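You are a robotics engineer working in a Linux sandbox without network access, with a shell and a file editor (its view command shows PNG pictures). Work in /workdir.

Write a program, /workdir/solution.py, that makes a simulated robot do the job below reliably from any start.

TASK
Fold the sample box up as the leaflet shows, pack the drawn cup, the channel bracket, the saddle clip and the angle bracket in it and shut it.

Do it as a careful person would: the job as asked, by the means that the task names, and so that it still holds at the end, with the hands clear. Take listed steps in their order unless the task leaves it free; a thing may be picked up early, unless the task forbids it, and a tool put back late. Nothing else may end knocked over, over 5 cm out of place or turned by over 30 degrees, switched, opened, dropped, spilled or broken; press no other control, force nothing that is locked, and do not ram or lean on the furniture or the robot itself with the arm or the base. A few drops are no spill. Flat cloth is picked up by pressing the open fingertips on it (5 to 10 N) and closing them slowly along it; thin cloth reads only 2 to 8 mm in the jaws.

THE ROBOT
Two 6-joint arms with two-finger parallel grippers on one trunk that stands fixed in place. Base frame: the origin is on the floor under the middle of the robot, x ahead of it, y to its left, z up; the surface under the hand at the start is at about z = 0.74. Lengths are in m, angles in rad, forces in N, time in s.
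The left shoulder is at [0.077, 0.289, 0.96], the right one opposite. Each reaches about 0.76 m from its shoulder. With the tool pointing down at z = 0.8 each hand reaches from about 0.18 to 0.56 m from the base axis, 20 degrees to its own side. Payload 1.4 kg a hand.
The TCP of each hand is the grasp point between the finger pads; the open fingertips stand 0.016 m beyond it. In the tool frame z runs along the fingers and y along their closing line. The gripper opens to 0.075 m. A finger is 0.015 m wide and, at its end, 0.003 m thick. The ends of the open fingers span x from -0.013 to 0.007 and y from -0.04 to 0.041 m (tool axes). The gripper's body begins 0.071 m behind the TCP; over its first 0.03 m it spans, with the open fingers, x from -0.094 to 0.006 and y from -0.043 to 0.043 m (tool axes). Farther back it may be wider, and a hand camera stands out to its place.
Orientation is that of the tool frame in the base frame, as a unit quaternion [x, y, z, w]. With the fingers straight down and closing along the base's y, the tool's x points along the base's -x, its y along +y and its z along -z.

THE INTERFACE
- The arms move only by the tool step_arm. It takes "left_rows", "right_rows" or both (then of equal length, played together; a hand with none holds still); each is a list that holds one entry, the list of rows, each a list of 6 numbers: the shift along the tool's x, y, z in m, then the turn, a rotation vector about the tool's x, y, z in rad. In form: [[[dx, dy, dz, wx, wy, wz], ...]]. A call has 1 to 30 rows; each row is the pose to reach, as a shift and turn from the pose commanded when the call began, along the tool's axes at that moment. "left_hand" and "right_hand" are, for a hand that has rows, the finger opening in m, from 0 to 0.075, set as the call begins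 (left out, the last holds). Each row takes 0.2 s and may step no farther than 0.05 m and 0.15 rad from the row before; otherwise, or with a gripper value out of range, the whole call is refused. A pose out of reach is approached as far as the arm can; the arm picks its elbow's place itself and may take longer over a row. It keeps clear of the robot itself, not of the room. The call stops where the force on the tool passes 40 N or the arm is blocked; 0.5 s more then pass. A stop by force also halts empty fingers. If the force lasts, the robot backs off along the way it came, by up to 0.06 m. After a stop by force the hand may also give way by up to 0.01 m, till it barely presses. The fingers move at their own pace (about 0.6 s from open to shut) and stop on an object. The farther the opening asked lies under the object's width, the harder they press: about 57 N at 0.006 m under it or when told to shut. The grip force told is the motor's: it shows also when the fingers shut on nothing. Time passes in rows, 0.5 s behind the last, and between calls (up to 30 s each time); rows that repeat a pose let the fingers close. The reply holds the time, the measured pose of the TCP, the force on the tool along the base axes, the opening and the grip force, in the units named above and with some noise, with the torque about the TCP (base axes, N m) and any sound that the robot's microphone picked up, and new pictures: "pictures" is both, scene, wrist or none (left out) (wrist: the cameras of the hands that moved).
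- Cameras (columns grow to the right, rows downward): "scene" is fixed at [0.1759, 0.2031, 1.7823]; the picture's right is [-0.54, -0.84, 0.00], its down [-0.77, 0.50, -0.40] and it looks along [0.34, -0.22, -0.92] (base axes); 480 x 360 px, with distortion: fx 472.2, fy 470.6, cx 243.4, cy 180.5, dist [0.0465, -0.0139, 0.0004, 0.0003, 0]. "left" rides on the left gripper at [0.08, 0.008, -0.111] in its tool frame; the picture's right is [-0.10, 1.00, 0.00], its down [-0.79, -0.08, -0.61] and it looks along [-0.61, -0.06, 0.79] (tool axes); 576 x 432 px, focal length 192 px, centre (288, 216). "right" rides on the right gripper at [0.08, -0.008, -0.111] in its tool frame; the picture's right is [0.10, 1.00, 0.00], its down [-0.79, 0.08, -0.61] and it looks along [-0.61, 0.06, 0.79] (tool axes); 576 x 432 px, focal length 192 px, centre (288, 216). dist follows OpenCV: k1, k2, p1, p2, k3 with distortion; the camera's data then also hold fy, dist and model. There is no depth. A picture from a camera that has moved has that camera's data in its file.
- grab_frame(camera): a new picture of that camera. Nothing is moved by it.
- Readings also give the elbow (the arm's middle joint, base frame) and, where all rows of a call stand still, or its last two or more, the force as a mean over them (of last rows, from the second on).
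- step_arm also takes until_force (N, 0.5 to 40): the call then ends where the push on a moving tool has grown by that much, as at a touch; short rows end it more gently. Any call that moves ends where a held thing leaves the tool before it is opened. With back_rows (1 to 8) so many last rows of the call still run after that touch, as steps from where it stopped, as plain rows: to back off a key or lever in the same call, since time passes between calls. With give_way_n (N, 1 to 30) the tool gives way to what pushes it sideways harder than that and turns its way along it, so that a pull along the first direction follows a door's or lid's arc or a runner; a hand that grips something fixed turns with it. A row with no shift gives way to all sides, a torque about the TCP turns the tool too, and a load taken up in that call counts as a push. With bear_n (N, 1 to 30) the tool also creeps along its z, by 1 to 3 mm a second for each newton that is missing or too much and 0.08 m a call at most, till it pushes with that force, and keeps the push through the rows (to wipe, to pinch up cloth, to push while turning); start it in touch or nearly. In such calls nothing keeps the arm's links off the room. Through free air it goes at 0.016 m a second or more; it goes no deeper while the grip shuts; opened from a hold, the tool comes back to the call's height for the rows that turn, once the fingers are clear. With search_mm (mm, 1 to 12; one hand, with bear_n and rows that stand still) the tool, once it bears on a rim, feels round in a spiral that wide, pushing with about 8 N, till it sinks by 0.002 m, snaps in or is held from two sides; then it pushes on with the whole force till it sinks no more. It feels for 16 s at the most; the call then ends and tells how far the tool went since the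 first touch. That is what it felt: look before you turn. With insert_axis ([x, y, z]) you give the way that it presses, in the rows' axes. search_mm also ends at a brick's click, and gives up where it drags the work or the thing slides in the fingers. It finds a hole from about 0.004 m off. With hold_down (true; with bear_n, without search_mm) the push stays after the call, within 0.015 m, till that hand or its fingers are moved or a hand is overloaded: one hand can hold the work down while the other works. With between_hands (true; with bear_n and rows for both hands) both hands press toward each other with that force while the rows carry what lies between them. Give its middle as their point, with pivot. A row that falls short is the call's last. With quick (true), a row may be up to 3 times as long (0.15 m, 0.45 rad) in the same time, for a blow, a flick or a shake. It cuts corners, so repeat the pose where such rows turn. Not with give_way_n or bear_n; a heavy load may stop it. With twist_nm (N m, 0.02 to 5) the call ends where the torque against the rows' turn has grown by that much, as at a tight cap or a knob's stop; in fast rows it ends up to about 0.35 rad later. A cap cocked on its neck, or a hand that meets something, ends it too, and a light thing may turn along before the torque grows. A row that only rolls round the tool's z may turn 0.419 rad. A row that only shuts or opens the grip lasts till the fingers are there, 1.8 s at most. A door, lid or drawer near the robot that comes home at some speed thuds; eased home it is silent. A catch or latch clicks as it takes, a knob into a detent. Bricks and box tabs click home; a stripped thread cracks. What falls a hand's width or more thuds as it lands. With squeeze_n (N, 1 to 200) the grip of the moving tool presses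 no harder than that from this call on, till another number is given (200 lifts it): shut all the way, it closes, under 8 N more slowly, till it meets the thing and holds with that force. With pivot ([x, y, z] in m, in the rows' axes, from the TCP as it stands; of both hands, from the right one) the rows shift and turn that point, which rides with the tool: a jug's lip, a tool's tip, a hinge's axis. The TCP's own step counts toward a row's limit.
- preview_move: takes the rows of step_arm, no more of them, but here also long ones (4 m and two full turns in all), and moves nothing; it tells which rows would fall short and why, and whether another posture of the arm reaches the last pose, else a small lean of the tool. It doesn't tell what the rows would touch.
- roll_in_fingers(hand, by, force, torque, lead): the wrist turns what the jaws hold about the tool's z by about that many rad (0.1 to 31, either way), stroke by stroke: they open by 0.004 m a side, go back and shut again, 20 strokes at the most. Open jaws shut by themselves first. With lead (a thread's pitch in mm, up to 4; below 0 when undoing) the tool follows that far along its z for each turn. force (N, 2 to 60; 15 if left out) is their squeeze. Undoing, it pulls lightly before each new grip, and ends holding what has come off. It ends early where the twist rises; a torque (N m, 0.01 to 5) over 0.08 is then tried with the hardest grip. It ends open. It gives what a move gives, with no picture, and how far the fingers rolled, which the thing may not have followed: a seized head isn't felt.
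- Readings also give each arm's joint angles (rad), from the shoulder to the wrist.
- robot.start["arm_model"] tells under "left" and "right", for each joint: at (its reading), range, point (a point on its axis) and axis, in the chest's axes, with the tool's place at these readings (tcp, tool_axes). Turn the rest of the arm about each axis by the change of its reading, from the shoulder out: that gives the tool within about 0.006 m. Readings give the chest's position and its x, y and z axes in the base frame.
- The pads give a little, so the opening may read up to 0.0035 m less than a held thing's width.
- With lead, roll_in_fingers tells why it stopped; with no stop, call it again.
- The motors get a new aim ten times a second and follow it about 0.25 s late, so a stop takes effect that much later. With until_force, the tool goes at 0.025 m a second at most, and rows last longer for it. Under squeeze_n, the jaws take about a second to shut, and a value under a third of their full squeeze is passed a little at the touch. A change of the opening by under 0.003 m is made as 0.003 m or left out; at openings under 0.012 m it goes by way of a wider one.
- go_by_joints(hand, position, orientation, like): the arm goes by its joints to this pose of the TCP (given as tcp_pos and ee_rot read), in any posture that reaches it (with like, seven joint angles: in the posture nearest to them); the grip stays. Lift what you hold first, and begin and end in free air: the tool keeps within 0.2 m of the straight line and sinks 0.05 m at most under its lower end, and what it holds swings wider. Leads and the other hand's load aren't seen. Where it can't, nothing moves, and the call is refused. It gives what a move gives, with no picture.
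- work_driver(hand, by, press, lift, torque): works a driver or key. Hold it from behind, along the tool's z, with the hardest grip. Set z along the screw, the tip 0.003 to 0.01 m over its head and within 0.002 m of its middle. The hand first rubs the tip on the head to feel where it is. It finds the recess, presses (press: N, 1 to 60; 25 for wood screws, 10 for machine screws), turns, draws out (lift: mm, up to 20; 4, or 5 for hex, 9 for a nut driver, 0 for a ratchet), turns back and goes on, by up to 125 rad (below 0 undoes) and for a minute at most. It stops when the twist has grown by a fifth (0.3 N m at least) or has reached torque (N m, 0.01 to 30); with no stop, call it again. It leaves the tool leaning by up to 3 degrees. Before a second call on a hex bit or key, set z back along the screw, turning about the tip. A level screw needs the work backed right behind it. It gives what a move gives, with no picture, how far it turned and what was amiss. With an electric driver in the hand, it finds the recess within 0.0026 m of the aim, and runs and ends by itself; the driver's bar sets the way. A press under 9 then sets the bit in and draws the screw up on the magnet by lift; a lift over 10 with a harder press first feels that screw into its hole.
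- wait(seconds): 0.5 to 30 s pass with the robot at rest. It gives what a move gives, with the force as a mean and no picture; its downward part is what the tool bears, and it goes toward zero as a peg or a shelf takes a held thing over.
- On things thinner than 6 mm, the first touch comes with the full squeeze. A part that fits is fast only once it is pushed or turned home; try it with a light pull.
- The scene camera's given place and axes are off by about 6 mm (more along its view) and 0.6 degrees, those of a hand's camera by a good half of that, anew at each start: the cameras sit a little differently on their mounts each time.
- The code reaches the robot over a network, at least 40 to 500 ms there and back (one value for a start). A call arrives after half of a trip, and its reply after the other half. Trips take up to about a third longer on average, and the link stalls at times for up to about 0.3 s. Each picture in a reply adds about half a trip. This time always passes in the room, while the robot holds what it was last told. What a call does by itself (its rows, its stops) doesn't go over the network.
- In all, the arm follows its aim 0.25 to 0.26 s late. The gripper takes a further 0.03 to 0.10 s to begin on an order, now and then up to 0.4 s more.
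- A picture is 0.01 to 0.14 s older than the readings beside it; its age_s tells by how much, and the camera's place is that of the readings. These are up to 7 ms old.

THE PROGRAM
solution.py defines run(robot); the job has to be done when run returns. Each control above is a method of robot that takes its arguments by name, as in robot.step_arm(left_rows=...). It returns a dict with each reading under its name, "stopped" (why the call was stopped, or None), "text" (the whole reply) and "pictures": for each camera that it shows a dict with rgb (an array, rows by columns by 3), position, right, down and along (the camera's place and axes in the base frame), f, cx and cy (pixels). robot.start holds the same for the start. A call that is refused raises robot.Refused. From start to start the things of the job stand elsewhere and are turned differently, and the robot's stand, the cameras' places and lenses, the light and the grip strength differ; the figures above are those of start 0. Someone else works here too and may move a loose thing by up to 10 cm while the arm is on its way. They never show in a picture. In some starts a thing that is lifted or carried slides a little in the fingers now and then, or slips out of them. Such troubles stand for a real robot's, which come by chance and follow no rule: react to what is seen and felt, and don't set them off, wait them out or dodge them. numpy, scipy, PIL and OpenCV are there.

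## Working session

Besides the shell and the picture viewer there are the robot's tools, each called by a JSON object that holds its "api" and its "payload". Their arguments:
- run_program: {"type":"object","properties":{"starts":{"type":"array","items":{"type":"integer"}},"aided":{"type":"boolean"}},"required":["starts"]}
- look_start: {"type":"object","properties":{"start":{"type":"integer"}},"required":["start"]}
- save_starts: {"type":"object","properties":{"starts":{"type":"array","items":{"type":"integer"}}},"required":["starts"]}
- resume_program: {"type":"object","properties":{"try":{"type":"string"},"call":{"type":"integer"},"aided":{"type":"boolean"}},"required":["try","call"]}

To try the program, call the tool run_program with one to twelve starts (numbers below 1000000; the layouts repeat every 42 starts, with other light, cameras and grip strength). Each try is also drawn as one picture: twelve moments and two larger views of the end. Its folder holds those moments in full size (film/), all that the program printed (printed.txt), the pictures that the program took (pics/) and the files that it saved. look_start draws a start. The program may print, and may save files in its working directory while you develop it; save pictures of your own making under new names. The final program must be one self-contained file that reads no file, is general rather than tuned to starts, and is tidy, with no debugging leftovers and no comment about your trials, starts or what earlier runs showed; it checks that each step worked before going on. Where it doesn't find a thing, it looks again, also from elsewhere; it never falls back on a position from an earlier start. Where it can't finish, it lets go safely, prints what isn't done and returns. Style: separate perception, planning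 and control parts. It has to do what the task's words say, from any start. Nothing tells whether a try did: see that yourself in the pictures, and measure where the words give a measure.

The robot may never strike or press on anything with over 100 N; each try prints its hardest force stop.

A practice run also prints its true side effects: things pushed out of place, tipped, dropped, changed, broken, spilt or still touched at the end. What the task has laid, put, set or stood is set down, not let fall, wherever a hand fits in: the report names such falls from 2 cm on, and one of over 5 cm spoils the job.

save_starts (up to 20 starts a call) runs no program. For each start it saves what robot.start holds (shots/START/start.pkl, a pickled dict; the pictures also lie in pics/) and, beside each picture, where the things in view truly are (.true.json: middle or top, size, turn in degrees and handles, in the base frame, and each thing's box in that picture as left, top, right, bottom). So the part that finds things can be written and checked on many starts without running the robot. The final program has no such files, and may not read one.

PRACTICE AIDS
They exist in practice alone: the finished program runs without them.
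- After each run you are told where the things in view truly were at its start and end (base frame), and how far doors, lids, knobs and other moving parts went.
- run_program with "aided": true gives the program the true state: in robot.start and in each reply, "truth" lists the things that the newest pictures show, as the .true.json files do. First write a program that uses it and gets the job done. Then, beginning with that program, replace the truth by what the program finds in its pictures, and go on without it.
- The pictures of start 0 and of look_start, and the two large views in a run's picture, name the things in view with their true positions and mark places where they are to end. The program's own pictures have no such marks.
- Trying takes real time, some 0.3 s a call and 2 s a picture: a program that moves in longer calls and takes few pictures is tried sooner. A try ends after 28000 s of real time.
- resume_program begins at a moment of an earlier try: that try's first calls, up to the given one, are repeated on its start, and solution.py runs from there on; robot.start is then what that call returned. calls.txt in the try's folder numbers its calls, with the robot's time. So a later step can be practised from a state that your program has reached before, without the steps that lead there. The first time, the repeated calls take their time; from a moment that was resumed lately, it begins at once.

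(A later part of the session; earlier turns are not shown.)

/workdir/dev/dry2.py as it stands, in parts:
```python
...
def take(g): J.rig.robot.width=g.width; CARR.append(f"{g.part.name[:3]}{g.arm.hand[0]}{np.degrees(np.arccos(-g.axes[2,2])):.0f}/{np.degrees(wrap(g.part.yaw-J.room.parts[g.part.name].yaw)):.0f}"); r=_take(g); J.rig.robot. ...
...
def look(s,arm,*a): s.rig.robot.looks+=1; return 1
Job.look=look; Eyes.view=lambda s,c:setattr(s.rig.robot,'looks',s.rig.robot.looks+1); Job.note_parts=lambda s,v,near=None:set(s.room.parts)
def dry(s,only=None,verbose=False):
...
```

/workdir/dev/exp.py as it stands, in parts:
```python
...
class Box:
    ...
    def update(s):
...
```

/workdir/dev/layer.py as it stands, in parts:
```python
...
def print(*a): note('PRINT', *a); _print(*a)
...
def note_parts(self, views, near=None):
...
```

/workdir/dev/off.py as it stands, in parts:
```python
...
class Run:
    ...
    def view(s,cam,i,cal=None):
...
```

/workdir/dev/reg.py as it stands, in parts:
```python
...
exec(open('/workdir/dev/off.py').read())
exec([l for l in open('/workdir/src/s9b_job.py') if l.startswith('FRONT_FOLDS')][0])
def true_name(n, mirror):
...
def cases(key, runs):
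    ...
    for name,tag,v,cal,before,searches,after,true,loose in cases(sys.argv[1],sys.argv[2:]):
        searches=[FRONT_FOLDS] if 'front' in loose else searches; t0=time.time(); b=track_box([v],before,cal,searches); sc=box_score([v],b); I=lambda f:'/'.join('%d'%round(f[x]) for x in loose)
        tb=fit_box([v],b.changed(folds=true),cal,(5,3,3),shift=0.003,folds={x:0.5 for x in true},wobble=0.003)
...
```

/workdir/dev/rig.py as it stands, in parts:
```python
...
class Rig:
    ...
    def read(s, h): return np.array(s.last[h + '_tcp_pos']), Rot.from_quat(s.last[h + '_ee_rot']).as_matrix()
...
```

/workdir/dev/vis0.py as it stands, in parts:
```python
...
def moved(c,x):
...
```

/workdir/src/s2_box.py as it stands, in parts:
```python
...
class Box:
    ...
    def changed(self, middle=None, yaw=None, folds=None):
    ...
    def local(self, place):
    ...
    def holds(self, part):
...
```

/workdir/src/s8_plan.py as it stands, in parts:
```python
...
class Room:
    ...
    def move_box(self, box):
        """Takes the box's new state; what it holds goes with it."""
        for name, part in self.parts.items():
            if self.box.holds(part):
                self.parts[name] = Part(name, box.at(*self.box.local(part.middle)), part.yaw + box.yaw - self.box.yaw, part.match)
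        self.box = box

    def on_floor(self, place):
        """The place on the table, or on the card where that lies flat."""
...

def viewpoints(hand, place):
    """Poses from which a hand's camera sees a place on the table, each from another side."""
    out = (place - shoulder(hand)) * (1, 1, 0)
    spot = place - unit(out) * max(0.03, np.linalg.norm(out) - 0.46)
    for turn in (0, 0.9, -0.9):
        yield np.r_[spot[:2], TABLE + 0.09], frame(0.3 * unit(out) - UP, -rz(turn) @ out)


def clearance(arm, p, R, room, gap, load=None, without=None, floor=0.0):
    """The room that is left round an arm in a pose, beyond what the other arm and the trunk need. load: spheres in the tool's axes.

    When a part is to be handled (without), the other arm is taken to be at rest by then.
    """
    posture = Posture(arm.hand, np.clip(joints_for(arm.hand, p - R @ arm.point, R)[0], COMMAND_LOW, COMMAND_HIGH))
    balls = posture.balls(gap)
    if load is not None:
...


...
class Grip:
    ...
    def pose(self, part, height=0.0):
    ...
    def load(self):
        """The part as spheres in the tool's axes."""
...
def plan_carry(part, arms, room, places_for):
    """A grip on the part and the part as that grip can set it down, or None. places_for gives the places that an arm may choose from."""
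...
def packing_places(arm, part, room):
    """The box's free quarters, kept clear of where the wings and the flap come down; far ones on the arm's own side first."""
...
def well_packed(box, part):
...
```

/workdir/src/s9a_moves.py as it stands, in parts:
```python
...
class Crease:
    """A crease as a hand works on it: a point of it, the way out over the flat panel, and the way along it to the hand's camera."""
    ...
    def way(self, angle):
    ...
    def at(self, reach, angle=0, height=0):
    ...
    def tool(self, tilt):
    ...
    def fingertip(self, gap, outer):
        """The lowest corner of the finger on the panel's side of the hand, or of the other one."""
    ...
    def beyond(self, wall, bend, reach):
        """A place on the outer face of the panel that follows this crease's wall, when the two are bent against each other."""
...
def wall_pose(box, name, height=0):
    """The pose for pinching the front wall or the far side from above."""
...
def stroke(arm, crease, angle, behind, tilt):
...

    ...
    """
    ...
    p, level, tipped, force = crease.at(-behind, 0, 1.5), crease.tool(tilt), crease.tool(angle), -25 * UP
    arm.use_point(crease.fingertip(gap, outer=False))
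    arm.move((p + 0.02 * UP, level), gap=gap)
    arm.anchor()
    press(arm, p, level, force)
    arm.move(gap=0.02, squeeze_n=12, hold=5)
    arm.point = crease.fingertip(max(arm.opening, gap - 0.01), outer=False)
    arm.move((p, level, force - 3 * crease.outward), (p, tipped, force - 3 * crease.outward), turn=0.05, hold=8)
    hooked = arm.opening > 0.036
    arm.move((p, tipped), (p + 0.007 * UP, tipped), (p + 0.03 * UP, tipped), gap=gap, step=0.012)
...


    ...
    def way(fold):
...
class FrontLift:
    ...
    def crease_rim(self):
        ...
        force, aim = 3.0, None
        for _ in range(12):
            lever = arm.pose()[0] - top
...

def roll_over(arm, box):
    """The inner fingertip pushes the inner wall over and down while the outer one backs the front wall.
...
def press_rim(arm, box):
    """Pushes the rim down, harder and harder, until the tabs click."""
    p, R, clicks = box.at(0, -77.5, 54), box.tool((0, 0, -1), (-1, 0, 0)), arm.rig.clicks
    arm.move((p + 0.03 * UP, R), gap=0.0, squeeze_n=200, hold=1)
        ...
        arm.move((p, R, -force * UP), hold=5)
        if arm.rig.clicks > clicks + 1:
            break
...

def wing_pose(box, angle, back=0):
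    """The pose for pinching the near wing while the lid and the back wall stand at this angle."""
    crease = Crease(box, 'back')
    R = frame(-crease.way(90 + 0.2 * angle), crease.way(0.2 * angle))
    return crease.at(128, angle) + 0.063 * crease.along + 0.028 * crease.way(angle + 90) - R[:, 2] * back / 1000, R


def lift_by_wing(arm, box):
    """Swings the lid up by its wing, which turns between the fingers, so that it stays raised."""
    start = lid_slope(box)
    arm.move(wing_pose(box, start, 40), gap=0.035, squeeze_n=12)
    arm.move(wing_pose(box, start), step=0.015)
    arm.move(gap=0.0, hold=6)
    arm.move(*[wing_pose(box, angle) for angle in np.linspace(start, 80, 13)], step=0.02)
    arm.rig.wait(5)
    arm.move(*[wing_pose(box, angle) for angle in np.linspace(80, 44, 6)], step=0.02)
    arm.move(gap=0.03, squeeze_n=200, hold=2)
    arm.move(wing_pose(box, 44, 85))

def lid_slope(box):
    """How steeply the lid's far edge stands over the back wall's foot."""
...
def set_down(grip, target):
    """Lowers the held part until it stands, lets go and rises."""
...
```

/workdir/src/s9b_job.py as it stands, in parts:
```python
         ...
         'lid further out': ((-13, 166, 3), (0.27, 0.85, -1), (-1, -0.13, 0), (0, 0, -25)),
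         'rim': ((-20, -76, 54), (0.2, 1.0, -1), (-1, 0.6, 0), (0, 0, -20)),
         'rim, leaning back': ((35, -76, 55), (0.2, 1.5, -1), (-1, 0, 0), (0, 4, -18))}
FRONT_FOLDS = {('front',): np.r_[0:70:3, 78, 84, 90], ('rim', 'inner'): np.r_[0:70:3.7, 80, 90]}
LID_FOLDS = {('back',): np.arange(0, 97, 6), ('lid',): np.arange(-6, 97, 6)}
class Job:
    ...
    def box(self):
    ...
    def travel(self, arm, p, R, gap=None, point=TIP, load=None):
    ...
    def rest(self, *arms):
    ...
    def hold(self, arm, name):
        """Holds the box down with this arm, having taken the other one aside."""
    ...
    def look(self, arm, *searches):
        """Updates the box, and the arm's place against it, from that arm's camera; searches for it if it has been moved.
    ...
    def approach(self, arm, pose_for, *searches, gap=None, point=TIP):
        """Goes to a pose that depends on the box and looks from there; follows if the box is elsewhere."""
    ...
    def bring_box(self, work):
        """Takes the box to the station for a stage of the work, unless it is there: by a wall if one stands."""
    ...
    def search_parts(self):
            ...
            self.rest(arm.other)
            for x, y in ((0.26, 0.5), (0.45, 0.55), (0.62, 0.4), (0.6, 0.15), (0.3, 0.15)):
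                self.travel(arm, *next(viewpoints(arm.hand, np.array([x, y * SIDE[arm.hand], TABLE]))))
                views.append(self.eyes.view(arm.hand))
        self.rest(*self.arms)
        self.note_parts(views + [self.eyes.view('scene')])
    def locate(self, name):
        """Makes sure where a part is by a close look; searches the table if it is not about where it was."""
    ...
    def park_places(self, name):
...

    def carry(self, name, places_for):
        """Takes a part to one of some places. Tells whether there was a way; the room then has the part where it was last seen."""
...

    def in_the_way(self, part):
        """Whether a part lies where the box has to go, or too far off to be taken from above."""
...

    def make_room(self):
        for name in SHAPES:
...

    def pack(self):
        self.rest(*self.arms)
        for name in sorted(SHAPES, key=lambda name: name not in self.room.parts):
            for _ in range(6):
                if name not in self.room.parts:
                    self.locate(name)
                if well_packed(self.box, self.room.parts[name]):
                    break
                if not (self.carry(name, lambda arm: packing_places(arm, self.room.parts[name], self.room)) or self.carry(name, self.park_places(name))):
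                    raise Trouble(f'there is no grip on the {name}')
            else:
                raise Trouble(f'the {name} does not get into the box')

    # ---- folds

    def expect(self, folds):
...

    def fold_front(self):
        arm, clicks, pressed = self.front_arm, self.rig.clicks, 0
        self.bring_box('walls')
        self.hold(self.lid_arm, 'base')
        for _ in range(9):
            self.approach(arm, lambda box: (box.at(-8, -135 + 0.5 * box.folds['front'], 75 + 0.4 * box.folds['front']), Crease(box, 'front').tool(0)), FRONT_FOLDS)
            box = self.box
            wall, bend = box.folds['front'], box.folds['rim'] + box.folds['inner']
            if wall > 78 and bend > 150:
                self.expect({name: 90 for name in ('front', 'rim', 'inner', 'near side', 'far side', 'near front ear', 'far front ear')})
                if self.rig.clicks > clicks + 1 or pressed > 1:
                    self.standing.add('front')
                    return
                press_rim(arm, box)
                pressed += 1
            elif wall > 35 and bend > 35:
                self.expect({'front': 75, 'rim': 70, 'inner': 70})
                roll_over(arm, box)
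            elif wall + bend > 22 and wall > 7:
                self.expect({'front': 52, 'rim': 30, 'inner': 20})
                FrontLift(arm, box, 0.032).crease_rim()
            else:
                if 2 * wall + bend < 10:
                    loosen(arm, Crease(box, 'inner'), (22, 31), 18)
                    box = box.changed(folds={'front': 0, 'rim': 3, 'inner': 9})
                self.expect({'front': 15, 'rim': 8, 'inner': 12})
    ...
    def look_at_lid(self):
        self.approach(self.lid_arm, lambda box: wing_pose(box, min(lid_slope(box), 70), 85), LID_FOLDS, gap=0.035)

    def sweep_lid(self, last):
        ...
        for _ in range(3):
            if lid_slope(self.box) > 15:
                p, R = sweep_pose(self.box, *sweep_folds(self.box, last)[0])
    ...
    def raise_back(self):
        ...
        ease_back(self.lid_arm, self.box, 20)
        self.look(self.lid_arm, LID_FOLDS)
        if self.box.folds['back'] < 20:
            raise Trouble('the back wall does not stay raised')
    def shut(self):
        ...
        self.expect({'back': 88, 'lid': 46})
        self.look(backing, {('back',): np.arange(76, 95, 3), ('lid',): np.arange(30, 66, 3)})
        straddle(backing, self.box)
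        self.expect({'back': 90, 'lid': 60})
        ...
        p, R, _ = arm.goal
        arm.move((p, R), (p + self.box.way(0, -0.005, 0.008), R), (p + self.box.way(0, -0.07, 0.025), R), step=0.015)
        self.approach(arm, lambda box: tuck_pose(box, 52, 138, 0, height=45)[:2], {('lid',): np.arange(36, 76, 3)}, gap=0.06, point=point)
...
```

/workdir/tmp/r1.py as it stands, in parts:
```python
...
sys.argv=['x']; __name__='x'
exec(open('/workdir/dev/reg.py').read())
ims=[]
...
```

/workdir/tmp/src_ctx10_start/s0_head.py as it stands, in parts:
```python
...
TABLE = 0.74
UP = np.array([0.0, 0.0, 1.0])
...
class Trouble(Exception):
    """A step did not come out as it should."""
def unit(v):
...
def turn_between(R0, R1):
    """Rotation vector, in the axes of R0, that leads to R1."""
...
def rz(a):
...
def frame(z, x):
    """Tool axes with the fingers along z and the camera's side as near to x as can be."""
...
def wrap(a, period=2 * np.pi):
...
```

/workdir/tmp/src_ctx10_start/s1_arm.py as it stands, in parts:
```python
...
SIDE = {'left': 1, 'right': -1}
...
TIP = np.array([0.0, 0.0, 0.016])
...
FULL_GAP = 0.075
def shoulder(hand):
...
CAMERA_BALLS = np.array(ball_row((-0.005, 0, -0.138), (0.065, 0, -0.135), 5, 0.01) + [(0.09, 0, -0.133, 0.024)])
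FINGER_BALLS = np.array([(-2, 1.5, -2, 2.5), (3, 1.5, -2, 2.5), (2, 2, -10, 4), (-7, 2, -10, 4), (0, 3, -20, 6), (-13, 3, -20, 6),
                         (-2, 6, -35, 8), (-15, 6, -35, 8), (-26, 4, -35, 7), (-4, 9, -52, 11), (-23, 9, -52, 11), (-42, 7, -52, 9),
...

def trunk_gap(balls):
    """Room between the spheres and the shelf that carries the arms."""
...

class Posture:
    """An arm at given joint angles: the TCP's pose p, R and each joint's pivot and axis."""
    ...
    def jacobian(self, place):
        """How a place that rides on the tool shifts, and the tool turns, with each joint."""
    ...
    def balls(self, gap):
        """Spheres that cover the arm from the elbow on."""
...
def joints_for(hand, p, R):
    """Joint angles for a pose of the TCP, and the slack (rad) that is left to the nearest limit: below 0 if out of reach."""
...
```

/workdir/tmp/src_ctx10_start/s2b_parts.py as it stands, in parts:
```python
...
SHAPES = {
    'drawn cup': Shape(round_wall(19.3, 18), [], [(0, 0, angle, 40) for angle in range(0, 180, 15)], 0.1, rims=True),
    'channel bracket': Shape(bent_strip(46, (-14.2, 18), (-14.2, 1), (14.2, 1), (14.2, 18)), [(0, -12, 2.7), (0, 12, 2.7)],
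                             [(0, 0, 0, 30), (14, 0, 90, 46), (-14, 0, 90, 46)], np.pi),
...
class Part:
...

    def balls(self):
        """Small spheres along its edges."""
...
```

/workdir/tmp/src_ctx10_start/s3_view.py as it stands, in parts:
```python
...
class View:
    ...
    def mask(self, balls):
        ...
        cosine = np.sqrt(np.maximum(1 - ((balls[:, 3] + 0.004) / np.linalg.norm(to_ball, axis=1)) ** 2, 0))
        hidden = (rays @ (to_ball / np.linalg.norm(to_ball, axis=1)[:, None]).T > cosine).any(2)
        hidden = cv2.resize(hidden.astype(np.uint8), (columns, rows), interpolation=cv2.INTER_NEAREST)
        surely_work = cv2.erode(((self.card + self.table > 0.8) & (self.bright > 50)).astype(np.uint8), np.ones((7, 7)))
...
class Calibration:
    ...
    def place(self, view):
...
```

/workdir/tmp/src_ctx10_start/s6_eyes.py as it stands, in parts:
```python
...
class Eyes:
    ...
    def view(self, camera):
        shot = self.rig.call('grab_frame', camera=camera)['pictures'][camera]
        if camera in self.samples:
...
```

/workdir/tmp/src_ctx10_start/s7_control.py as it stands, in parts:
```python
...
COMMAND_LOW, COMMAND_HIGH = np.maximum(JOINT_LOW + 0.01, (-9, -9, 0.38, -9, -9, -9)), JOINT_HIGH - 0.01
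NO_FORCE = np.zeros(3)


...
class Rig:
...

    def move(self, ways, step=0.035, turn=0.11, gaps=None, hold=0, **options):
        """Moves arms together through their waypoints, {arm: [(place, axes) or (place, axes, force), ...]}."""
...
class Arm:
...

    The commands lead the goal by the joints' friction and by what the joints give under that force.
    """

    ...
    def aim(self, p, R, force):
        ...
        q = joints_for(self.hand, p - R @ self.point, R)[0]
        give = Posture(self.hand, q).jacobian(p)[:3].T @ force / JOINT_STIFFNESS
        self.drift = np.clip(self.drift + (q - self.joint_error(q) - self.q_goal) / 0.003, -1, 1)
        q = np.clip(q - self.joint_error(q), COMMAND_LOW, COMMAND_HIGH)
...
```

```bash
cd /workdir; cat > tmp/q.py <<'E'
exec(open('/workdir/dev/off.py').read())
D=[]
for s in (0,1,2,3,6,13):
    r=Run(f'062_start{s}')
    for i,(n,kw,rep) in enumerate(r.log):
        if n=='grab_frame' and kw['camera'] in SIDE and r.log[i-1][0]!='grab_frame':
            h=kw['camera']; b=r.log[i-1][2]; R=Rotation.from_quat(b[h+'_ee_rot']).as_matrix(); D.append((i,*(R.T@(np.array(rep['pictures'][h]['position'])-b[h+'_tcp_pos'])-(0.08,0.008*SIDE[h],-0.111))*1000))
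D=np.array(D); e=np.linalg.norm(D[:,1:]-np.median(D[:,1:],0),axis=1); print(np.percentile(e,[25,50,75,90,97,100]), np.percentile(e[D[:,0]<46],[25,50,75,90,100]))
E
python3 tmp/q.py; cp -r src tmp/src_ctx11_start; python3 - <<'E'
import re
def sub(f,a,b,n=1):
    s=open(f).read(); assert s.count(a)>=1,(f,a); open(f,'w').write(s.replace(a,b) if n==0 else s.replace(a,b,n))
c='/workdir/src/s7_control.py'; m='/workdir/src/s9a_moves.py'; j='/workdir/src/s9b_job.py'; e='/workdir/src/s6_eyes.py'; p='/workdir/src/s8_plan.py'; v='/workdir/src/s3_view.py'; a='/workdir/src/s1_arm.py'
sub(c,"NO_FORCE = np.zeros(3)\n","MOST_LEAD = 0.12\nNO_FORCE = np.zeros(3)\n")
sub(c,"""        give = Posture(self.hand, q).jacobian(p)[:3].T @ force / JOINT_STIFFNESS
""","""        posture = Posture(self.hand, q)
        give = posture.jacobian(p)[:3].T @ force / JOINT_STIFFNESS
        give *= MOST_LEAD / max(MOST_LEAD, np.linalg.norm(posture.jacobian(posture.p)[:3] @ give))
""")
sub(c,"""    The commands lead the goal by the joints' friction and by what the joints give under that force.
""","""    The commands lead the goal by the joints' friction and by what the joints give under that force,
    but not so far that the robot takes the arm for blocked.
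""")
sub(c,"""    def move(self, ways,""","""    def steady(self):
        \"\"\"Waits until the arms have stopped swinging.\"\"\"
        for _ in range(5):
            before = [arm.read_pose()[0] for arm in self.arms.values()]
            self.wait(0.5)
            if np.linalg.norm([arm.read_pose()[0] for arm in self.arms.values()] - np.array(before)) < 0.0012:
                return

    def move(self, ways,""")
sub(e,"""        shot = self.rig.call('grab_frame'""","""        self.rig.steady()
        shot = self.rig.call('grab_frame'""")
sub(m,"""    arm.move(gap=0.02, squeeze_n=12, hold=5)
    arm.point = crease.fingertip(max(arm.opening, gap - 0.01), outer=False)
    arm.move((p, level, force - 3 * crease.outward), (p, tipped, force - 3 * crease.outward), turn=0.05, hold=8)
""","""    # The outer fingertip sticks on the table until the tipping has eased it, so the tipping begins slowly.
    arm.point = crease.fingertip(gap - 0.006, outer=False)
    arm.move((p, level, pull), (p, crease.tool(5), pull), gap=0.02, squeeze_n=12, turn=0.01)
    arm.point = crease.fingertip(max(arm.opening, gap - 0.01), outer=False)
    arm.move((p, tipped, pull), turn=0.05, hold=8)
""")
sub(m,"""    arm.use_point(crease.fingertip(gap, outer=False))
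    arm.move((p + 0.02 * UP, level), gap=gap)""","""    pull = force - 3 * crease.outward
    arm.use_point(crease.fingertip(gap, outer=False))
    arm.move((p + 0.02 * UP, level), gap=gap)""")
sub(m,'''def wing_pose(box, angle, back=0):
    """The pose for pinching the near wing while the lid and the back wall stand at this angle."""
    crease = Crease(box, 'back')
    R = frame(-crease.way(90 + 0.2 * angle), crease.way(0.2 * angle))
    return crease.at(128, angle) + 0.063 * crease.along + 0.028 * crease.way(angle + 90) - R[:, 2] * back / 1000, R
''','''def wing_pose(box, wall, bend=0, back=0):
    """The pose for pinching the near wing while the back wall and the lid stand at these folds."""
    crease, angle = Crease(box, 'back'), wall + bend
    R = frame(-crease.way(90 + 0.2 * angle), crease.way(0.2 * angle))
    return crease.beyond(wall, bend, 77) + 0.063 * crease.along + 0.0295 * crease.way(angle + 90) - R[:, 2] * back / 1000, R
''')
sub(m,'''    start = lid_slope(box)
    arm.move(wing_pose(box, start, 40), gap=0.035, squeeze_n=12)
    arm.move(wing_pose(box, start), step=0.015)
    arm.move(gap=0.0, hold=6)
    arm.move(*[wing_pose(box, angle) for angle in np.linspace(start, 80, 13)], step=0.02)
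''','''    start = box.folds['back'], box.folds['lid']
    arm.move(wing_pose(box, *start, back=40), gap=0.035, squeeze_n=12)
    arm.move(wing_pose(box, *start), step=0.015)
    arm.move(gap=0.0, hold=6)
    arm.move(*[wing_pose(box, *folds) for folds in np.linspace(start, (80, 0), 13)], step=0.02)
''')
sub(m,"arm.move(wing_pose(box, 44, 85))","arm.move(wing_pose(box, 44, back=85))")
sub(j,"wing_pose(box, min(lid_slope(box), 70), 85)","wing_pose(box, min(lid_slope(box), 70), back=85)")
sub(j,"""         'rim': ((-20, -76, 54), (0.2, 1.0, -1), (-1, 0.6, 0), (0, 0, -20)),
         'rim, leaning back': ((35, -76, 55), (0.2, 1.5, -1), (-1, 0, 0), (0, 4, -18))}""","""         'rim': ((-5, -61, 55), (0.3, 2.2, -1), (-1, 0, 0), (0, 0, -20)),
         'rim further out': ((35, -61, 55), (0.3, 2.2, -1), (-1, 0, 0), (0, 3, -18))}""")
sub(j,"'rim, leaning back'","'rim further out'",0)
sub(j,"            if lid_slope(self.box) > 15:","            if self.box.folds['back'] > 12 and lid_slope(self.box) > 15:")
sub(j,"""        self.look(self.lid_arm, LID_FOLDS)
        if self.box.folds['back'] < 20:""","""        self.expect({'back': 43, 'lid': 7})
        self.rest(self.lid_arm)
        self.approach(self.front_arm, lambda box: wall_pose(box, 'front', 60), LID_FOLDS)
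        if self.box.folds['back'] < 20:""")
sub(j,"""        self.look(backing, {('back',): np.arange(76, 95, 3), ('lid',): np.arange(30, 66, 3)})
""","""        if self.look(backing, {('back',): np.arange(76, 95, 3), ('lid',): np.arange(30, 66, 3)}) < 0.7:
            self.look(backing, LID_FOLDS)
        if self.box.folds['back'] < 70:
            raise Trouble('the back wall has not come up')
""")
sub(j,"(p + self.box.way(0, -0.005, 0.008), R), (p + self.box.way(0, -0.07, 0.025), R), step=0.015)","(p + self.box.way(0, -0.005, 0.008), R), (p + self.box.way(0, -0.08, 0.03), R), step=0.015)")
sub(j,"""        arm, clicks, pressed = self.front_arm, self.rig.clicks, 0
""","""        arm, pressed = self.front_arm, 0
        locked = {name: 90 for name in ('front', 'rim', 'inner', 'near side', 'far side', 'near front ear', 'far front ear')}
""")
sub(j,"""            self.approach(arm, lambda box: (box.at(-8, -135 + 0.5 * box.folds['front'], 75 + 0.4 * box.folds['front']), Crease(box, 'front').tool(0)), FRONT_FOLDS)
""","""            if self.rig.clicks > 1:
                self.expect(locked)
            self.approach(arm, lambda box: (box.at(-8, -135 + 0.5 * box.folds['front'], 75 + 0.4 * box.folds['front']), Crease(box, 'front').tool(0)),
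                          {('near side',): np.arange(76, 97, 4)}, FRONT_FOLDS)
""")
sub(j,"""                self.expect({name: 90 for name in ('front', 'rim', 'inner', 'near side', 'far side', 'near front ear', 'far front ear')})
                if self.rig.clicks > clicks + 1 or pressed > 1:""","""                self.expect(locked)
                if self.rig.clicks > 1 or pressed > 1:""")
sub(m,"""    p, R, clicks = box.at(0, -77.5, 54), box.tool((0, 0, -1), (-1, 0, 0)), arm.rig.clicks""","""    p, R = box.at(0, -77.5, 54), box.tool((0, 0, -1), (-1, 0, 0))""")
sub(m,"if arm.rig.clicks > clicks + 1:","if arm.rig.clicks > 1:")
E
sed -i "s/searches=\[FRONT_FOLDS\] if/searches=[{('near side',): np.arange(76, 97, 4)},FRONT_FOLDS] if/" dev/reg.py; python3 dev/reg.py front 062_start16 062_start0 062_start3 062_start13 | cut -c1-120
```

```text
[0.45 1.06 1.69 1.97 2.15 2.5 ] [0.53 1.02 1.68 1.98 2.5 ]
start16 r29 exp 0/0/0 was -1/-2/-1 now 1/-4/-3 true 0/0/0 score 47 true 45 2.3s
start16 r32 exp -1/-2/-1 was 1/-3/-2 now 1/-3/-3 true 0/1/0 score 49 true 50 2.9s
start16 r33 exp 15/8/12 was 15/6/8 now 14/7/10 true 14/4/11 score 49 true 47 3.0s
start16 r34 exp 52/30/20 was 55/35/30 now 54/35/31 true 52/51/11 score 53 true 56 3.3s
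start16 r35 exp 75/70/70 was 89/49/48 now 82/62/67 true 90/83/96 score 48 true 56 3.1s
start16 r36 exp 75/70/70 was 89/49/48 now 81/68/72 true 90/85/94 score 48 true 63 3.1s
start16 r37 exp 75/70/70 was 84/65/71 now 82/62/67 true 89/87/92 score 48 true 56 3.1s
start16 r38 exp 75/70/70 was 84/70/76 now 81/63/68 true 90/85/94 score 44 true 56 3.1s
start0 r28 exp 0/0/0 was 1/2/3 now 1/2/3 true 0/0/0 score 55 true 51 2.8s
start0 r29 exp 15/8/12 was 15/5/6 now 15/4/4 true 14/1/14 score 55 true 52 2.8s
start0 r30 exp 52/30/20 was 52/39/30 now 53/37/32 true 52/50/14 score 62 true 63 3.2s
start0 r31 exp 75/70/70 was 83/61/66 now 81/63/67 true 90/84/96 score 45 true 61 3.0s
start0 r33 exp 90/90/90 was 88/97/91 now 88/97/91 true 90/95/85 score 70 true 65 2.4s
start3 r27 exp 0/0/0 was 0/-3/-2 now 0/-3/-3 true 0/0/0 score 58 true 56 2.0s
start3 r28 exp 0/-3/-2 was 0/0/2 now 0/1/2 true 0/1/0 score 58 true 56 2.0s
start3 r29 exp 15/8/12 was 11/10/12 now 11/11/11 true 11/6/17 score 58 true 56 2.0s
start3 r30 exp 52/30/20 was 52/36/33 now 52/36/33 true 51/49/17 score 62 true 64 2.1s
start3 r31 exp 75/70/70 was 89/95/91 now 81/62/68 true 90/82/97 score 39 true 56 2.5s
start13 l28 exp 0/0/0 was 0/2/3 now 0/2/3 true 0/0/0 score 54 true 52 2.6s
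start13 l29 exp 0/2/3 was 0/2/3 now 0/2/4 true 0/2/3 score 54 true 51 2.7s
start13 l30 exp 15/8/12 was 14/5/8 now 14/6/6 true 13/6/11 score 51 true 47 2.6s
start13 l31 exp 52/30/20 was 54/29/17 now 54/30/17 true 51/41/11 score 51 true 48 2.8s
start13 l32 exp 75/70/70 was 89/94/91 now 81/69/73 true 90/83/96 score 36 true 49 2.7s
```

```bash
cd /workdir; cat > tmp/q.py <<'E'
import sys; sys.argv=['x']; __name__='m'
exec(open('/workdir/dev/reg.py').read())
I=lambda f,k:'/'.join('%d'%round(f[x]) for x in k); K=('front','rim','inner','near side','far side','near front ear','far front ear')
for name,tag,v,cal,before,searches,after,true,loose in cases('front',['062_start16','062_start0','062_start3','062_start13','062_start1','062_start2','062_start6']):
    if true['front']<80: continue
    out=[]
    for exp,se in (({},[{('near side',): np.arange(76, 97, 4)},FRONT_FOLDS]),({'near side':90,'far side':90},[FRONT_FOLDS]),({k:90 for k in K},[FRONT_FOLDS])):
        b=track_box([v],before.changed(folds=exp),cal,se); out.append(I(b.folds,K[:4])+' %.0f'%box_score([v],b))
    print(name[4:],tag[1],'true',I(true,K),'before',I(before.folds,K),'|',' | '.join(out))
E
python3 tmp/q.py
```

```text
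start16 35 true 90/83/96/89/90/90/90 before 75/70/70/82/90/91/92 | 82/62/67/91 48 | 89/45/44/91 51 | 89/97/92/89 29
start16 36 true 90/85/94/89/90/90/90 before 75/70/70/82/90/91/92 | 81/68/72/90 48 | 89/49/48/90 50 | 90/97/92/88 32
start16 37 true 89/87/92/89/90/90/90 before 75/70/70/82/90/91/92 | 82/62/67/91 48 | 89/96/91/91 59 | 89/97/91/88 41
start16 38 true 90/85/94/89/90/90/90 before 75/70/70/82/90/91/92 | 81/63/68/93 44 | 90/97/91/91 57 | 90/97/91/91 57
start0 31 true 90/84/96/89/89/90/90 before 75/70/70/83/86/90/91 | 81/63/67/88 45 | 83/61/66/89 58 | 89/97/92/89 62
start0 33 true 90/95/85/90/90/90/90 before 90/90/90/90/90/90/90 | 88/97/91/89 70 | 88/97/91/89 66 | 88/97/91/89 66
start3 31 true 90/82/97/89/89/90/90 before 75/70/70/82/88/91/90 | 81/62/68/88 39 | 89/96/91/89 57 | 89/96/91/89 57
start13 32 true 90/83/96/89/89/90/90 before 75/70/70/82/87/90/93 | 81/69/73/91 36 | 89/94/91/89 50 | 89/94/91/89 50
start1 32 true 90/84/95/89/89/90/90 before 75/70/70/81/90/90/92 | 90/65/65/87 32 | 83/74/74/90 48 | 89/95/91/90 55
start2 31 true 90/82/97/89/89/90/90 before 75/70/70/92/88/88/92 | 82/67/70/88 68 | 90/97/92/88 61 | 90/97/91/88 61
start6 34 true 90/82/97/89/89/90/90 before 75/70/70/83/86/92/92 | 80/69/72/87 26 | 89/93/91/88 45 | 89/93/91/88 45
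```

```bash
cd /workdir; cat > tmp/ed.py <<'E'
def sub(f,a,b,n=1):
    s=open(f).read(); assert s.count(a)>=1,(f,a); open(f,'w').write(s.replace(a,b) if n==0 else s.replace(a,b,n))
def between(f,a,b,new):
    s=open(f).read(); i=s.index(a); k=s.index(b,i+1); open(f,'w').write(s[:i]+new+s[k:])
W='/workdir/src/'; c=W+'s7_control.py'; m=W+'s9a_moves.py'; j=W+'s9b_job.py'; e=W+'s6_eyes.py'; p=W+'s8_plan.py'; v=W+'s3_view.py'; a=W+'s1_arm.py'; pf=W+'s5_partfind.py'; bf=W+'s4_boxfit.py'; bx=W+'s2_box.py'; pt=W+'s2b_parts.py'; h=W+'s0_head.py'
E
sed -i "s/searches=\[{('near side',): np.arange(76, 97, 4)},FRONT_FOLDS\] if/searches=[FRONT_FOLDS] if/" dev/reg.py
python3 - <<'E'
exec(open('/workdir/tmp/ed.py').read())
between(j,"    def fold_front(self):","            elif wall + bend > 22",'''    def fold_front(self):
        """Rolls the front wall over the ears until both of its tabs have clicked into the base."""
        arm, pressed = self.front_arm, 0
        square = {name: 90 for name in ('near side', 'far side', 'near front ear', 'far front ear')}
        locked = {**square, 'front': 90, 'rim': 85, 'inner': 95}
        self.bring_box('walls')
        self.hold(self.lid_arm, 'base')
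        for _ in range(9):
            clicked = self.rig.clicks > 1
            self.expect(locked if clicked else {})
            self.approach(arm, lambda box: (box.at(-8, -135 + 0.5 * box.folds['front'], 75 + 0.4 * box.folds['front']), Crease(box, 'front').tool(0)),
                          *[] if clicked else [FRONT_FOLDS])
            box = self.box
            wall, bend = box.folds['front'], box.folds['rim'] + box.folds['inner']
            if wall > 78 and bend > 150:
                self.expect(locked)
                if clicked or pressed > 1:
                    self.standing.add('front')
                    return
                press_rim(arm, box)
                pressed += 1
            elif wall > 35 and bend > 35:
                self.expect(locked)
                roll_over(arm, box)
''')
# the shelf hides part of the table
between(a,"def trunk_gap","class Posture",'''SHELF_MIDDLE, SHELF_HALF = np.array([0.03, 0, 0.868]), np.array([0.13, 0.48, 0.025])


def trunk_gap(balls):
    """Room between the spheres and the shelf that carries the arms."""
    return (np.linalg.norm(np.maximum(abs(balls[:, :3] - SHELF_MIDDLE) - SHELF_HALF, 0), axis=1) - balls[:, 3]).min()


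def behind_shelf(eye, rays, margin=0.012):
    """Which rays from the eye meet the shelf."""
    low, high = ((SHELF_MIDDLE + sign * (SHELF_HALF + margin) - eye) / (rays + 1e-12) for sign in (-1, 1))
    return np.minimum(low, high).max(-1).clip(0) < np.maximum(low, high).min(-1)


''')
sub(v,"        hidden = (rays @ (to_ball / np.linalg.norm(to_ball, axis=1)[:, None]).T > cosine).any(2)\n","        hidden = (rays @ (to_ball / np.linalg.norm(to_ball, axis=1)[:, None]).T > cosine).any(2) | behind_shelf(self.eye, rays)\n")
between(p,"def viewpoints","def clearance",'''def viewpoints(hand, place):
    """Poses from which a hand's camera sees a place on the table past the shelf, each from another side."""
    out = (place - shoulder(hand)) * (1, 1, 0)
    spot = np.r_[(place - unit(out) * np.clip(np.linalg.norm(out) - 0.46, 0.03 * (place[0] > 0.27), 1))[:2], TABLE + 0.09]
    poses = []
    for turn in (0, 0.9, -0.9, 1.5, -1.5, 1.95, -1.95):
        R = frame(0.3 * unit(out) - UP, -rz(turn) @ out)
        q, slack = joints_for(hand, spot - R @ TIP, R)
        eye = spot + R @ CAMERA_BALLS[-1, :3]
        if slack > 0.02 and trunk_gap(Posture(hand, q).balls(FULL_GAP)) > 0.01 and not behind_shelf(eye, place - eye, 0.025):
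            poses.append((spot, R))
    return poses[:3]


''')
sub(j,"""            for x, y in ((0.26, 0.5), (0.45, 0.55), (0.62, 0.4), (0.6, 0.15), (0.3, 0.15)):
                self.travel(arm, *next(viewpoints(arm.hand, np.array([x, y * SIDE[arm.hand], TABLE]))))
                views.append(self.eyes.view(arm.hand))
""","""            for x, y in ((0.21, 0.47), (0.45, 0.55), (0.62, 0.4), (0.6, 0.15), (0.24, 0.15)):
                for p, R in viewpoints(arm.hand, np.array([x, y * SIDE[arm.hand], TABLE]))[:1]:
                    self.travel(arm, p, R)
                    views.append(self.eyes.view(arm.hand))
""")
E
cat > tmp/q.py <<'E'
exec(open('/workdir/dev/off.py').read())
for y in (0.0,0.15,0.3,0.38,0.47,0.55):
    print(y,[(x,[int(np.degrees(wrap(np.arctan2(-R[1,0],-R[0,0])-np.arctan2(y-0.3,x-0.06)))) for p,R in viewpoints('left',np.array([x,y,TABLE]))]) for x in (0.18,0.21,0.24,0.28,0.32,0.45,0.62,0.75)])
E
python3 tmp/q.py
```

```text
0.0 [(0.18, []), (0.21, []), (0.24, []), (0.28, [0, -53, 110]), (0.32, [0, 53, -53]), (0.45, [0, 53, -53]), (0.62, [0, 53, -53]), (0.75, [0, 53, -53])]
0.15 [(0.18, []), (0.21, []), (0.24, []), (0.28, [-53, 86, 110]), (0.32, [0, 53, -53]), (0.45, [0, 53, -53]), (0.62, [0, 53, -53]), (0.75, [0, 53, -53])]
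0.3 [(0.18, []), (0.21, []), (0.24, []), (0.28, []), (0.32, [53, -53, 86]), (0.45, [0, 53, -53]), (0.62, [0, 53, -53]), (0.75, [0, 53, -53])]
0.38 [(0.18, []), (0.21, []), (0.24, []), (0.28, [53, -86]), (0.32, [53, -53, 86]), (0.45, [0, 53, -53]), (0.62, [0, 53, -53]), (0.75, [0, 53, -53])]
0.47 [(0.18, []), (0.21, []), (0.24, []), (0.28, [53, -86, -110]), (0.32, [0, 53, -53]), (0.45, [0, 53, -53]), (0.62, [0, 53, -53]), (0.75, [0, 53, -53])]
0.55 [(0.18, [53, -53]), (0.21, [53, -53]), (0.24, [53, -53, 86]), (0.28, [0, 53, -53]), (0.32, [0, 53, -53]), (0.45, [0, 53, -53]), (0.62, [0, 53, -53]), (0.75, [0, 53, -53])]
```

```bash
cd /workdir; python3 - <<'E'
exec(open('/workdir/tmp/ed.py').read())
between(p,"def viewpoints","def clearance",'''def viewpoints(hand, place):
    """Poses from which a hand's camera sees a place on the table past the shelf, each from another side."""
    out, poses = (place - shoulder(hand)) * (1, 1, 0), {}
    usual = (-max(0.03, np.linalg.norm(out) - 0.46) * unit(out), 0.3)
    for (shift, tilt), turn in itertools.product((usual, ((0.04, 0, 0), 0), ((0.1, 0, 0), -0.3), ((0.14, 0, 0), -0.4)), (0, 0.9, -0.9)):
        p, R = np.r_[(place + shift)[:2], TABLE + 0.09], frame(tilt * unit(out) - UP, -rz(turn) @ out)
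        q, slack = joints_for(hand, p - R @ TIP, R)
        eye = p + R @ CAMERA_BALLS[-1, :3]
        in_sight = unit(place - eye) @ R @ CAMERA_WAY > 0.72 and not behind_shelf(eye, place - eye, 0.025)
        if in_sight and slack > 0.02 and trunk_gap(Posture(hand, q).balls(FULL_GAP)) > 0.01:
            poses.setdefault(turn, (p, R))
    return list(poses.values())


''')
sub(a,"FINGER_BALLS = ","CAMERA_WAY = np.array([-0.61, 0, 0.79])\nFINGER_BALLS = ")
sub(j,"((0.21, 0.47), (0.45, 0.55), (0.62, 0.4), (0.6, 0.15), (0.24, 0.15))","((0.21, 0.45), (0.45, 0.55), (0.62, 0.4), (0.6, 0.15), (0.23, 0.15))")
E
python3 tmp/q.py
```

```text
0.0 [(0.18, [0, 53, -53]), (0.21, [0, 53, -53]), (0.24, [0, 51, -51]), (0.28, [0, -53, 51]), (0.32, [0, 53, -53]), (0.45, [0, 53, -53]), (0.62, [0, 53, -53]), (0.75, [0, 53, -53])]
0.15 [(0.18, [0, 53, -53]), (0.21, [0, -51, 53]), (0.24, [0, 51, -51]), (0.28, [-53, 0, 51]), (0.32, [0, 53, -53]), (0.45, [0, 53, -53]), (0.62, [0, 53, -53]), (0.75, [0, 53, -53])]
0.3 [(0.18, [0, 53, -53]), (0.21, [51, -51, 0]), (0.24, [0, 51, -51]), (0.28, [0, 51, -51]), (0.32, [53, -53, 0]), (0.45, [0, 53, -53]), (0.62, [0, 53, -53]), (0.75, [0, 53, -53])]
0.38 [(0.18, [0, 53, -53]), (0.21, [51, 0, -53]), (0.24, [0, 51, -51]), (0.28, [53, 0, -51]), (0.32, [53, -53, 0]), (0.45, [0, 53, -53]), (0.62, [0, 53, -53]), (0.75, [0, 53, -53])]
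0.47 [(0.18, [0, 53, -53]), (0.21, [0, 51, -53]), (0.24, [0, 51, -51]), (0.28, [53, 0, -51]), (0.32, [0, 53, -53]), (0.45, [0, 53, -53]), (0.62, [0, 53, -53]), (0.75, [0, 53, -53])]
0.55 [(0.18, [51, -51, 0]), (0.21, [0, 51, -51]), (0.24, [0, 51, -51]), (0.28, [0, 53, -53]), (0.32, [0, 53, -53]), (0.45, [0, 53, -53]), (0.62, [0, 53, -53]), (0.75, [0, 53, -53])]
```

```bash
cd /workdir; cat > tmp/slip.py <<'E'
exec(open('/workdir/dev/off.py').read())
out=[];n=0
for d in sorted(glob.glob('/workdir/runs/0*/log.pkl')):
    if d.split('/')[-2][:3]<sys.argv[1]: continue
    try: log,dump=pickle.load(open(d,'rb'))
    except Exception: continue
    held=None
    for i,(nm,kw,rep) in enumerate(log):
        for h in SIDE:
            if kw.get(h+'_hand')==0.0 and kw.get('squeeze_n')==30: held=(h,None,[],i)
            elif held and held[0]==h and kw.get(h+'_hand',0)>0:
                if len(held[2])>2:
                    o=np.array(held[2][1:-1]); n+=1; dev=np.linalg.norm(o[:,:3]-o[0,:3],axis=1).max()*1000; tl=o[:,3].max()
                    if dev>5 or tl>6: out.append(f"{d.split('/')[-2]} c{held[3]} {held[1][:3]} {dev:.0f}mm tilt{tl:.0f}")
                held=None
        if held and held[0]+'_tcp_pos' in rep:
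            h=held[0]; p=np.array(rep[h+'_tcp_pos']); R=Rotation.from_quat(rep[h+'_ee_rot']).as_matrix()
            for t in rep.get('truth') or []:
                if t['name'] in SHAPES and (held[1]==t['name'] or held[1] is None and np.linalg.norm(t['centre']-p)<0.04):
                    held=(h,t['name'],held[2]+[np.r_[(t['centre']-p)@R,t['tilt']]],held[3])
print(n,len(out),'; '.join(out))
E
python3 tmp/slip.py 000; grep -h "locate" runs/0[56]*/notes.txt | wc -l
```

```text
82 41 056_start0 c102 ang 9mm tilt1; 056_start13 c73 dra 5mm tilt1; 056_start13 c89 cha 12mm tilt2; 056_start21 c61 cha 11mm tilt1; 056_start21 c80 dra 6mm tilt0; 056_start26 c76 cha 6mm tilt1; 056_start26 c102 sad 5mm tilt1; 058_start40 c111 dra 7mm tilt1; 058_start40 c131 cha 8mm tilt2; 062_start0 c95 ang 8mm tilt1; 062_start0 c769 dra 9mm tilt1; 062_start0 c808 sad 7mm tilt1; 062_start0 c828 ang 8mm tilt0; 062_start1 c677 dra 5mm tilt1; 062_start1 c699 cha 7mm tilt1; 062_start13 c75 dra 6mm tilt1; 062_start13 c94 cha 12mm tilt1; 062_start13 c719 dra 13mm tilt1; 062_start13 c740 cha 13mm tilt1; 062_start16 c117 cha 8mm tilt2; 062_start2 c50 dra 8mm tilt1; 062_start2 c94 cha 9mm tilt1; 062_start2 c742 dra 11mm tilt1; 062_start2 c763 cha 16mm tilt1; 062_start2 c785 sad 7mm tilt1; 062_start2 c807 ang 11mm tilt1; 062_start26 c77 cha 5mm tilt2; 062_start26 c100 sad 6mm tilt1; 062_start3 c57 cha 6mm tilt1; 062_start3 c721 dra 10mm tilt1; 062_start3 c744 cha 14mm tilt1; 062_start3 c789 ang 6mm tilt1; 062_start4 c75 ang 7mm tilt2; 062_start6 c54 sad 6mm tilt0; 062_start6 c77 dra 6mm tilt1; 062_start6 c122 cha 14mm tilt1; 062_start6 c722 dra 17mm tilt1; 062_start6 c744 cha 19mm tilt2; 062_start6 c763 sad 21mm tilt1; 062_start6 c783 ang 23mm tilt1; 062_start8 c74 sad 7mm tilt1
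18
```

```bash
cd /workdir; python3 - <<'E'
exec(open('/workdir/tmp/ed.py').read())
between(j,"    def carry(self","    def in_the_way",'''    def reach_for(self, name, places_for):
        """Takes a hand over a part and makes sure from there where it lies. Gives the grip and the part's target, or None if there is none."""
        seen = hidden = False
        for _ in range(7):
            part = self.room.parts[name]
            plan = plan_carry(part, self.arms, self.room, places_for)
            if plan is None:
                return None
            arm, (p, R) = plan[0].arm, plan[0].pose(plan[0].part, 0.035)
            if seen and np.linalg.norm(arm.goal[0] - p) < 0.02 and np.linalg.norm(turn_between(arm.goal[1], R)) < 0.35:
                return plan
            self.rest(arm.other)
            self.travel(arm, p, R, plan[0].gap)
            if hidden:
                return plan
            seen = name in self.note_parts([self.eyes.view(arm.hand)], part.middle)
            if not seen:
                self.locate(name)
            hidden = np.linalg.norm(self.room.parts[name].middle - part.middle) < (0.004 if seen else 0.012)
        raise Trouble(f'the {name} does not stay in its place')

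    def over_box(self, grip, target):
        """Takes a held part over its target in the box and looks at the box from there. Gives the target as it is then."""
        before = self.box
        self.travel(grip.arm, *grip.pose(target, 0.07), load=grip.load())
        self.look(grip.arm)
        if np.linalg.norm(self.box.middle - before.middle) > 0.025 or abs(self.box.yaw - before.yaw) > 0.2:
            raise Trouble('the box has been moved')
        return target.moved(before, self.box)

    def deliver(self, grip, target):
        self.travel(grip.arm, *grip.pose(target, 0.02), load=grip.load())
        set_down(grip, target)
        self.room.parts[target.name] = target

    def carry(self, name, places_for):
        """Takes a part to one of some places. Tells whether there was a way; the room then has the part where it was last seen."""
        plan = self.reach_for(name, places_for)
        if plan is None:
            return False
        grip, target = plan
        arm = grip.arm
        del self.room.parts[name]
        try:
            if take(grip):
                self.deliver(grip, self.over_box(grip, target) if self.box.holds(target) else target)
            else:
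                self.room.parts[name] = grip.part
        except Trouble as trouble:
            self.room.parts[name] = Part(name, self.room.on_floor(arm.pose()[0]), 0, match=0)
            if 'left the tool' not in str(trouble) and arm.opening < grip.width + 0.005:
                del self.room.parts[name]
                self.deliver(grip, grip.part)
            raise
        place = self.room.parts[name]
        self.travel(arm, *grip.pose(place, 0.07))
        if name not in self.note_parts([self.eyes.view(arm.hand)], place.middle):
            self.locate(name)
        return True

''')
between(j,"    def pack(self):","    # ---- folds",'''    def pack(self):
        self.rest(*self.arms)
        self.confirm_parts(0.45)
        for _ in range(14):
            name = next((name for name in SHAPES if not well_packed(self.box, self.room.parts[name])), None)
            if name is None:
                return
            if not (self.carry(name, lambda arm: packing_places(arm, self.room.parts[name], self.room)) or self.carry(name, self.park_places(name))):
                raise Trouble(f'there is no grip on the {name}')
        raise Trouble('the parts do not get into the box')

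''')
between(j,"    def make_room(self):","        for _ in range(12):",'''    def confirm_parts(self, least):
        """Takes a close look at each part that has not been seen so well."""
        for name in SHAPES:
            if name not in self.room.parts or self.room.parts[name].match < least:
                self.locate(name)

    def make_room(self):
        self.confirm_parts(0.55)
''')
sub(pt,"    def balls(self):",'''    def moved(self, before, after):
        """The part as it stands once the box that holds it has gone from one pose to another."""
        return Part(self.name, after.at(*before.local(self.middle)), self.yaw + after.yaw - before.yaw, self.match)

    def balls(self):''')
between(p,"        for name, part in self.parts.items():\n            if self.box.holds","        self.box = box","""        self.parts.update({name: part.moved(self.box, box) for name, part in self.parts.items() if self.box.holds(part)})
""")
E
sed -i 's/Job.look=look; /Job.look=look; Rig.steady=lambda s:0; /' dev/dry2.py; (python3 dev/dry2.py 10 0 13 21 > tmp/d1.txt & python3 dev/dry2.py 10 26 6 16 > tmp/d2.txt; wait); cat tmp/d1.txt tmp/d2.txt
```

```text
Traceback (most recent call last):
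  File "/workdir/dev/dry2.py", line 75, in <module>
    for s in (map(int,sys.argv[2:]) if sys.argv[2:] else range(42)): dry(s,only)
                                                                     ~~~^^^^^^^^
  File "/workdir/dev/dry2.py", line 67, in dry
    try: step()
         ~~~~^^
  File "<string>", line 309, in make_room
  File "<string>", line 309, in <genexpr>
  File "<string>", line 277, in carry
  File "/workdir/dev/dry2.py", line 37, in g
    old=LABEL[0]; LABEL[0]=STEP[0]+':'+CUR[0]+':'+name; r=f(*a,**k); LABEL[0]=old
                                                          ~^^^^^^^^
  File "/workdir/dev/dry2.py", line 54, in take
    def take(g): J.rig.robot.width=g.width; CARR.append(f"{g.part.name[:3]}{g.arm.hand[0]}{np.degrees(np.arccos(-g.axes[2,2])):.0f}/{np.degrees(wrap(g.part.yaw-J.room.parts[g.part.name].yaw)):.0f}"); r=_take(g); J.rig.robot.width=0; return r
                                                                                                                                                                ~~~~~~~~~~~~^^^^^^^^^^^^^
KeyError: 'angle bracket'
Traceback (most recent call last):
  File "/workdir/dev/dry2.py", line 75, in <module>
    for s in (map(int,sys.argv[2:]) if sys.argv[2:] else range(42)): dry(s,only)
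                                                                     ~~~^^^^^^^^
  File "/workdir/dev/dry2.py", line 67, in dry
    try: step()
         ~~~~^^
  File "<string>", line 309, in make_room
  File "<string>", line 309, in <genexpr>
  File "<string>", line 277, in carry
  File "/workdir/dev/dry2.py", line 37, in g
    old=LABEL[0]; LABEL[0]=STEP[0]+':'+CUR[0]+':'+name; r=f(*a,**k); LABEL[0]=old
                                                          ~^^^^^^^^
  File "/workdir/dev/dry2.py", line 54, in take
    def take(g): J.rig.robot.width=g.width; CARR.append(f"{g.part.name[:3]}{g.arm.hand[0]}{np.degrees(np.arccos(-g.axes[2,2])):.0f}/{np.degrees(wrap(g.part.yaw-J.room.parts[g.part.name].yaw)):.0f}"); r=_take(g); J.rig.robot.width=0; return r
                                                                                                                                                                ~~~~~~~~~~~~^^^^^^^^^^^^^
KeyError: 'channel bracket'
```

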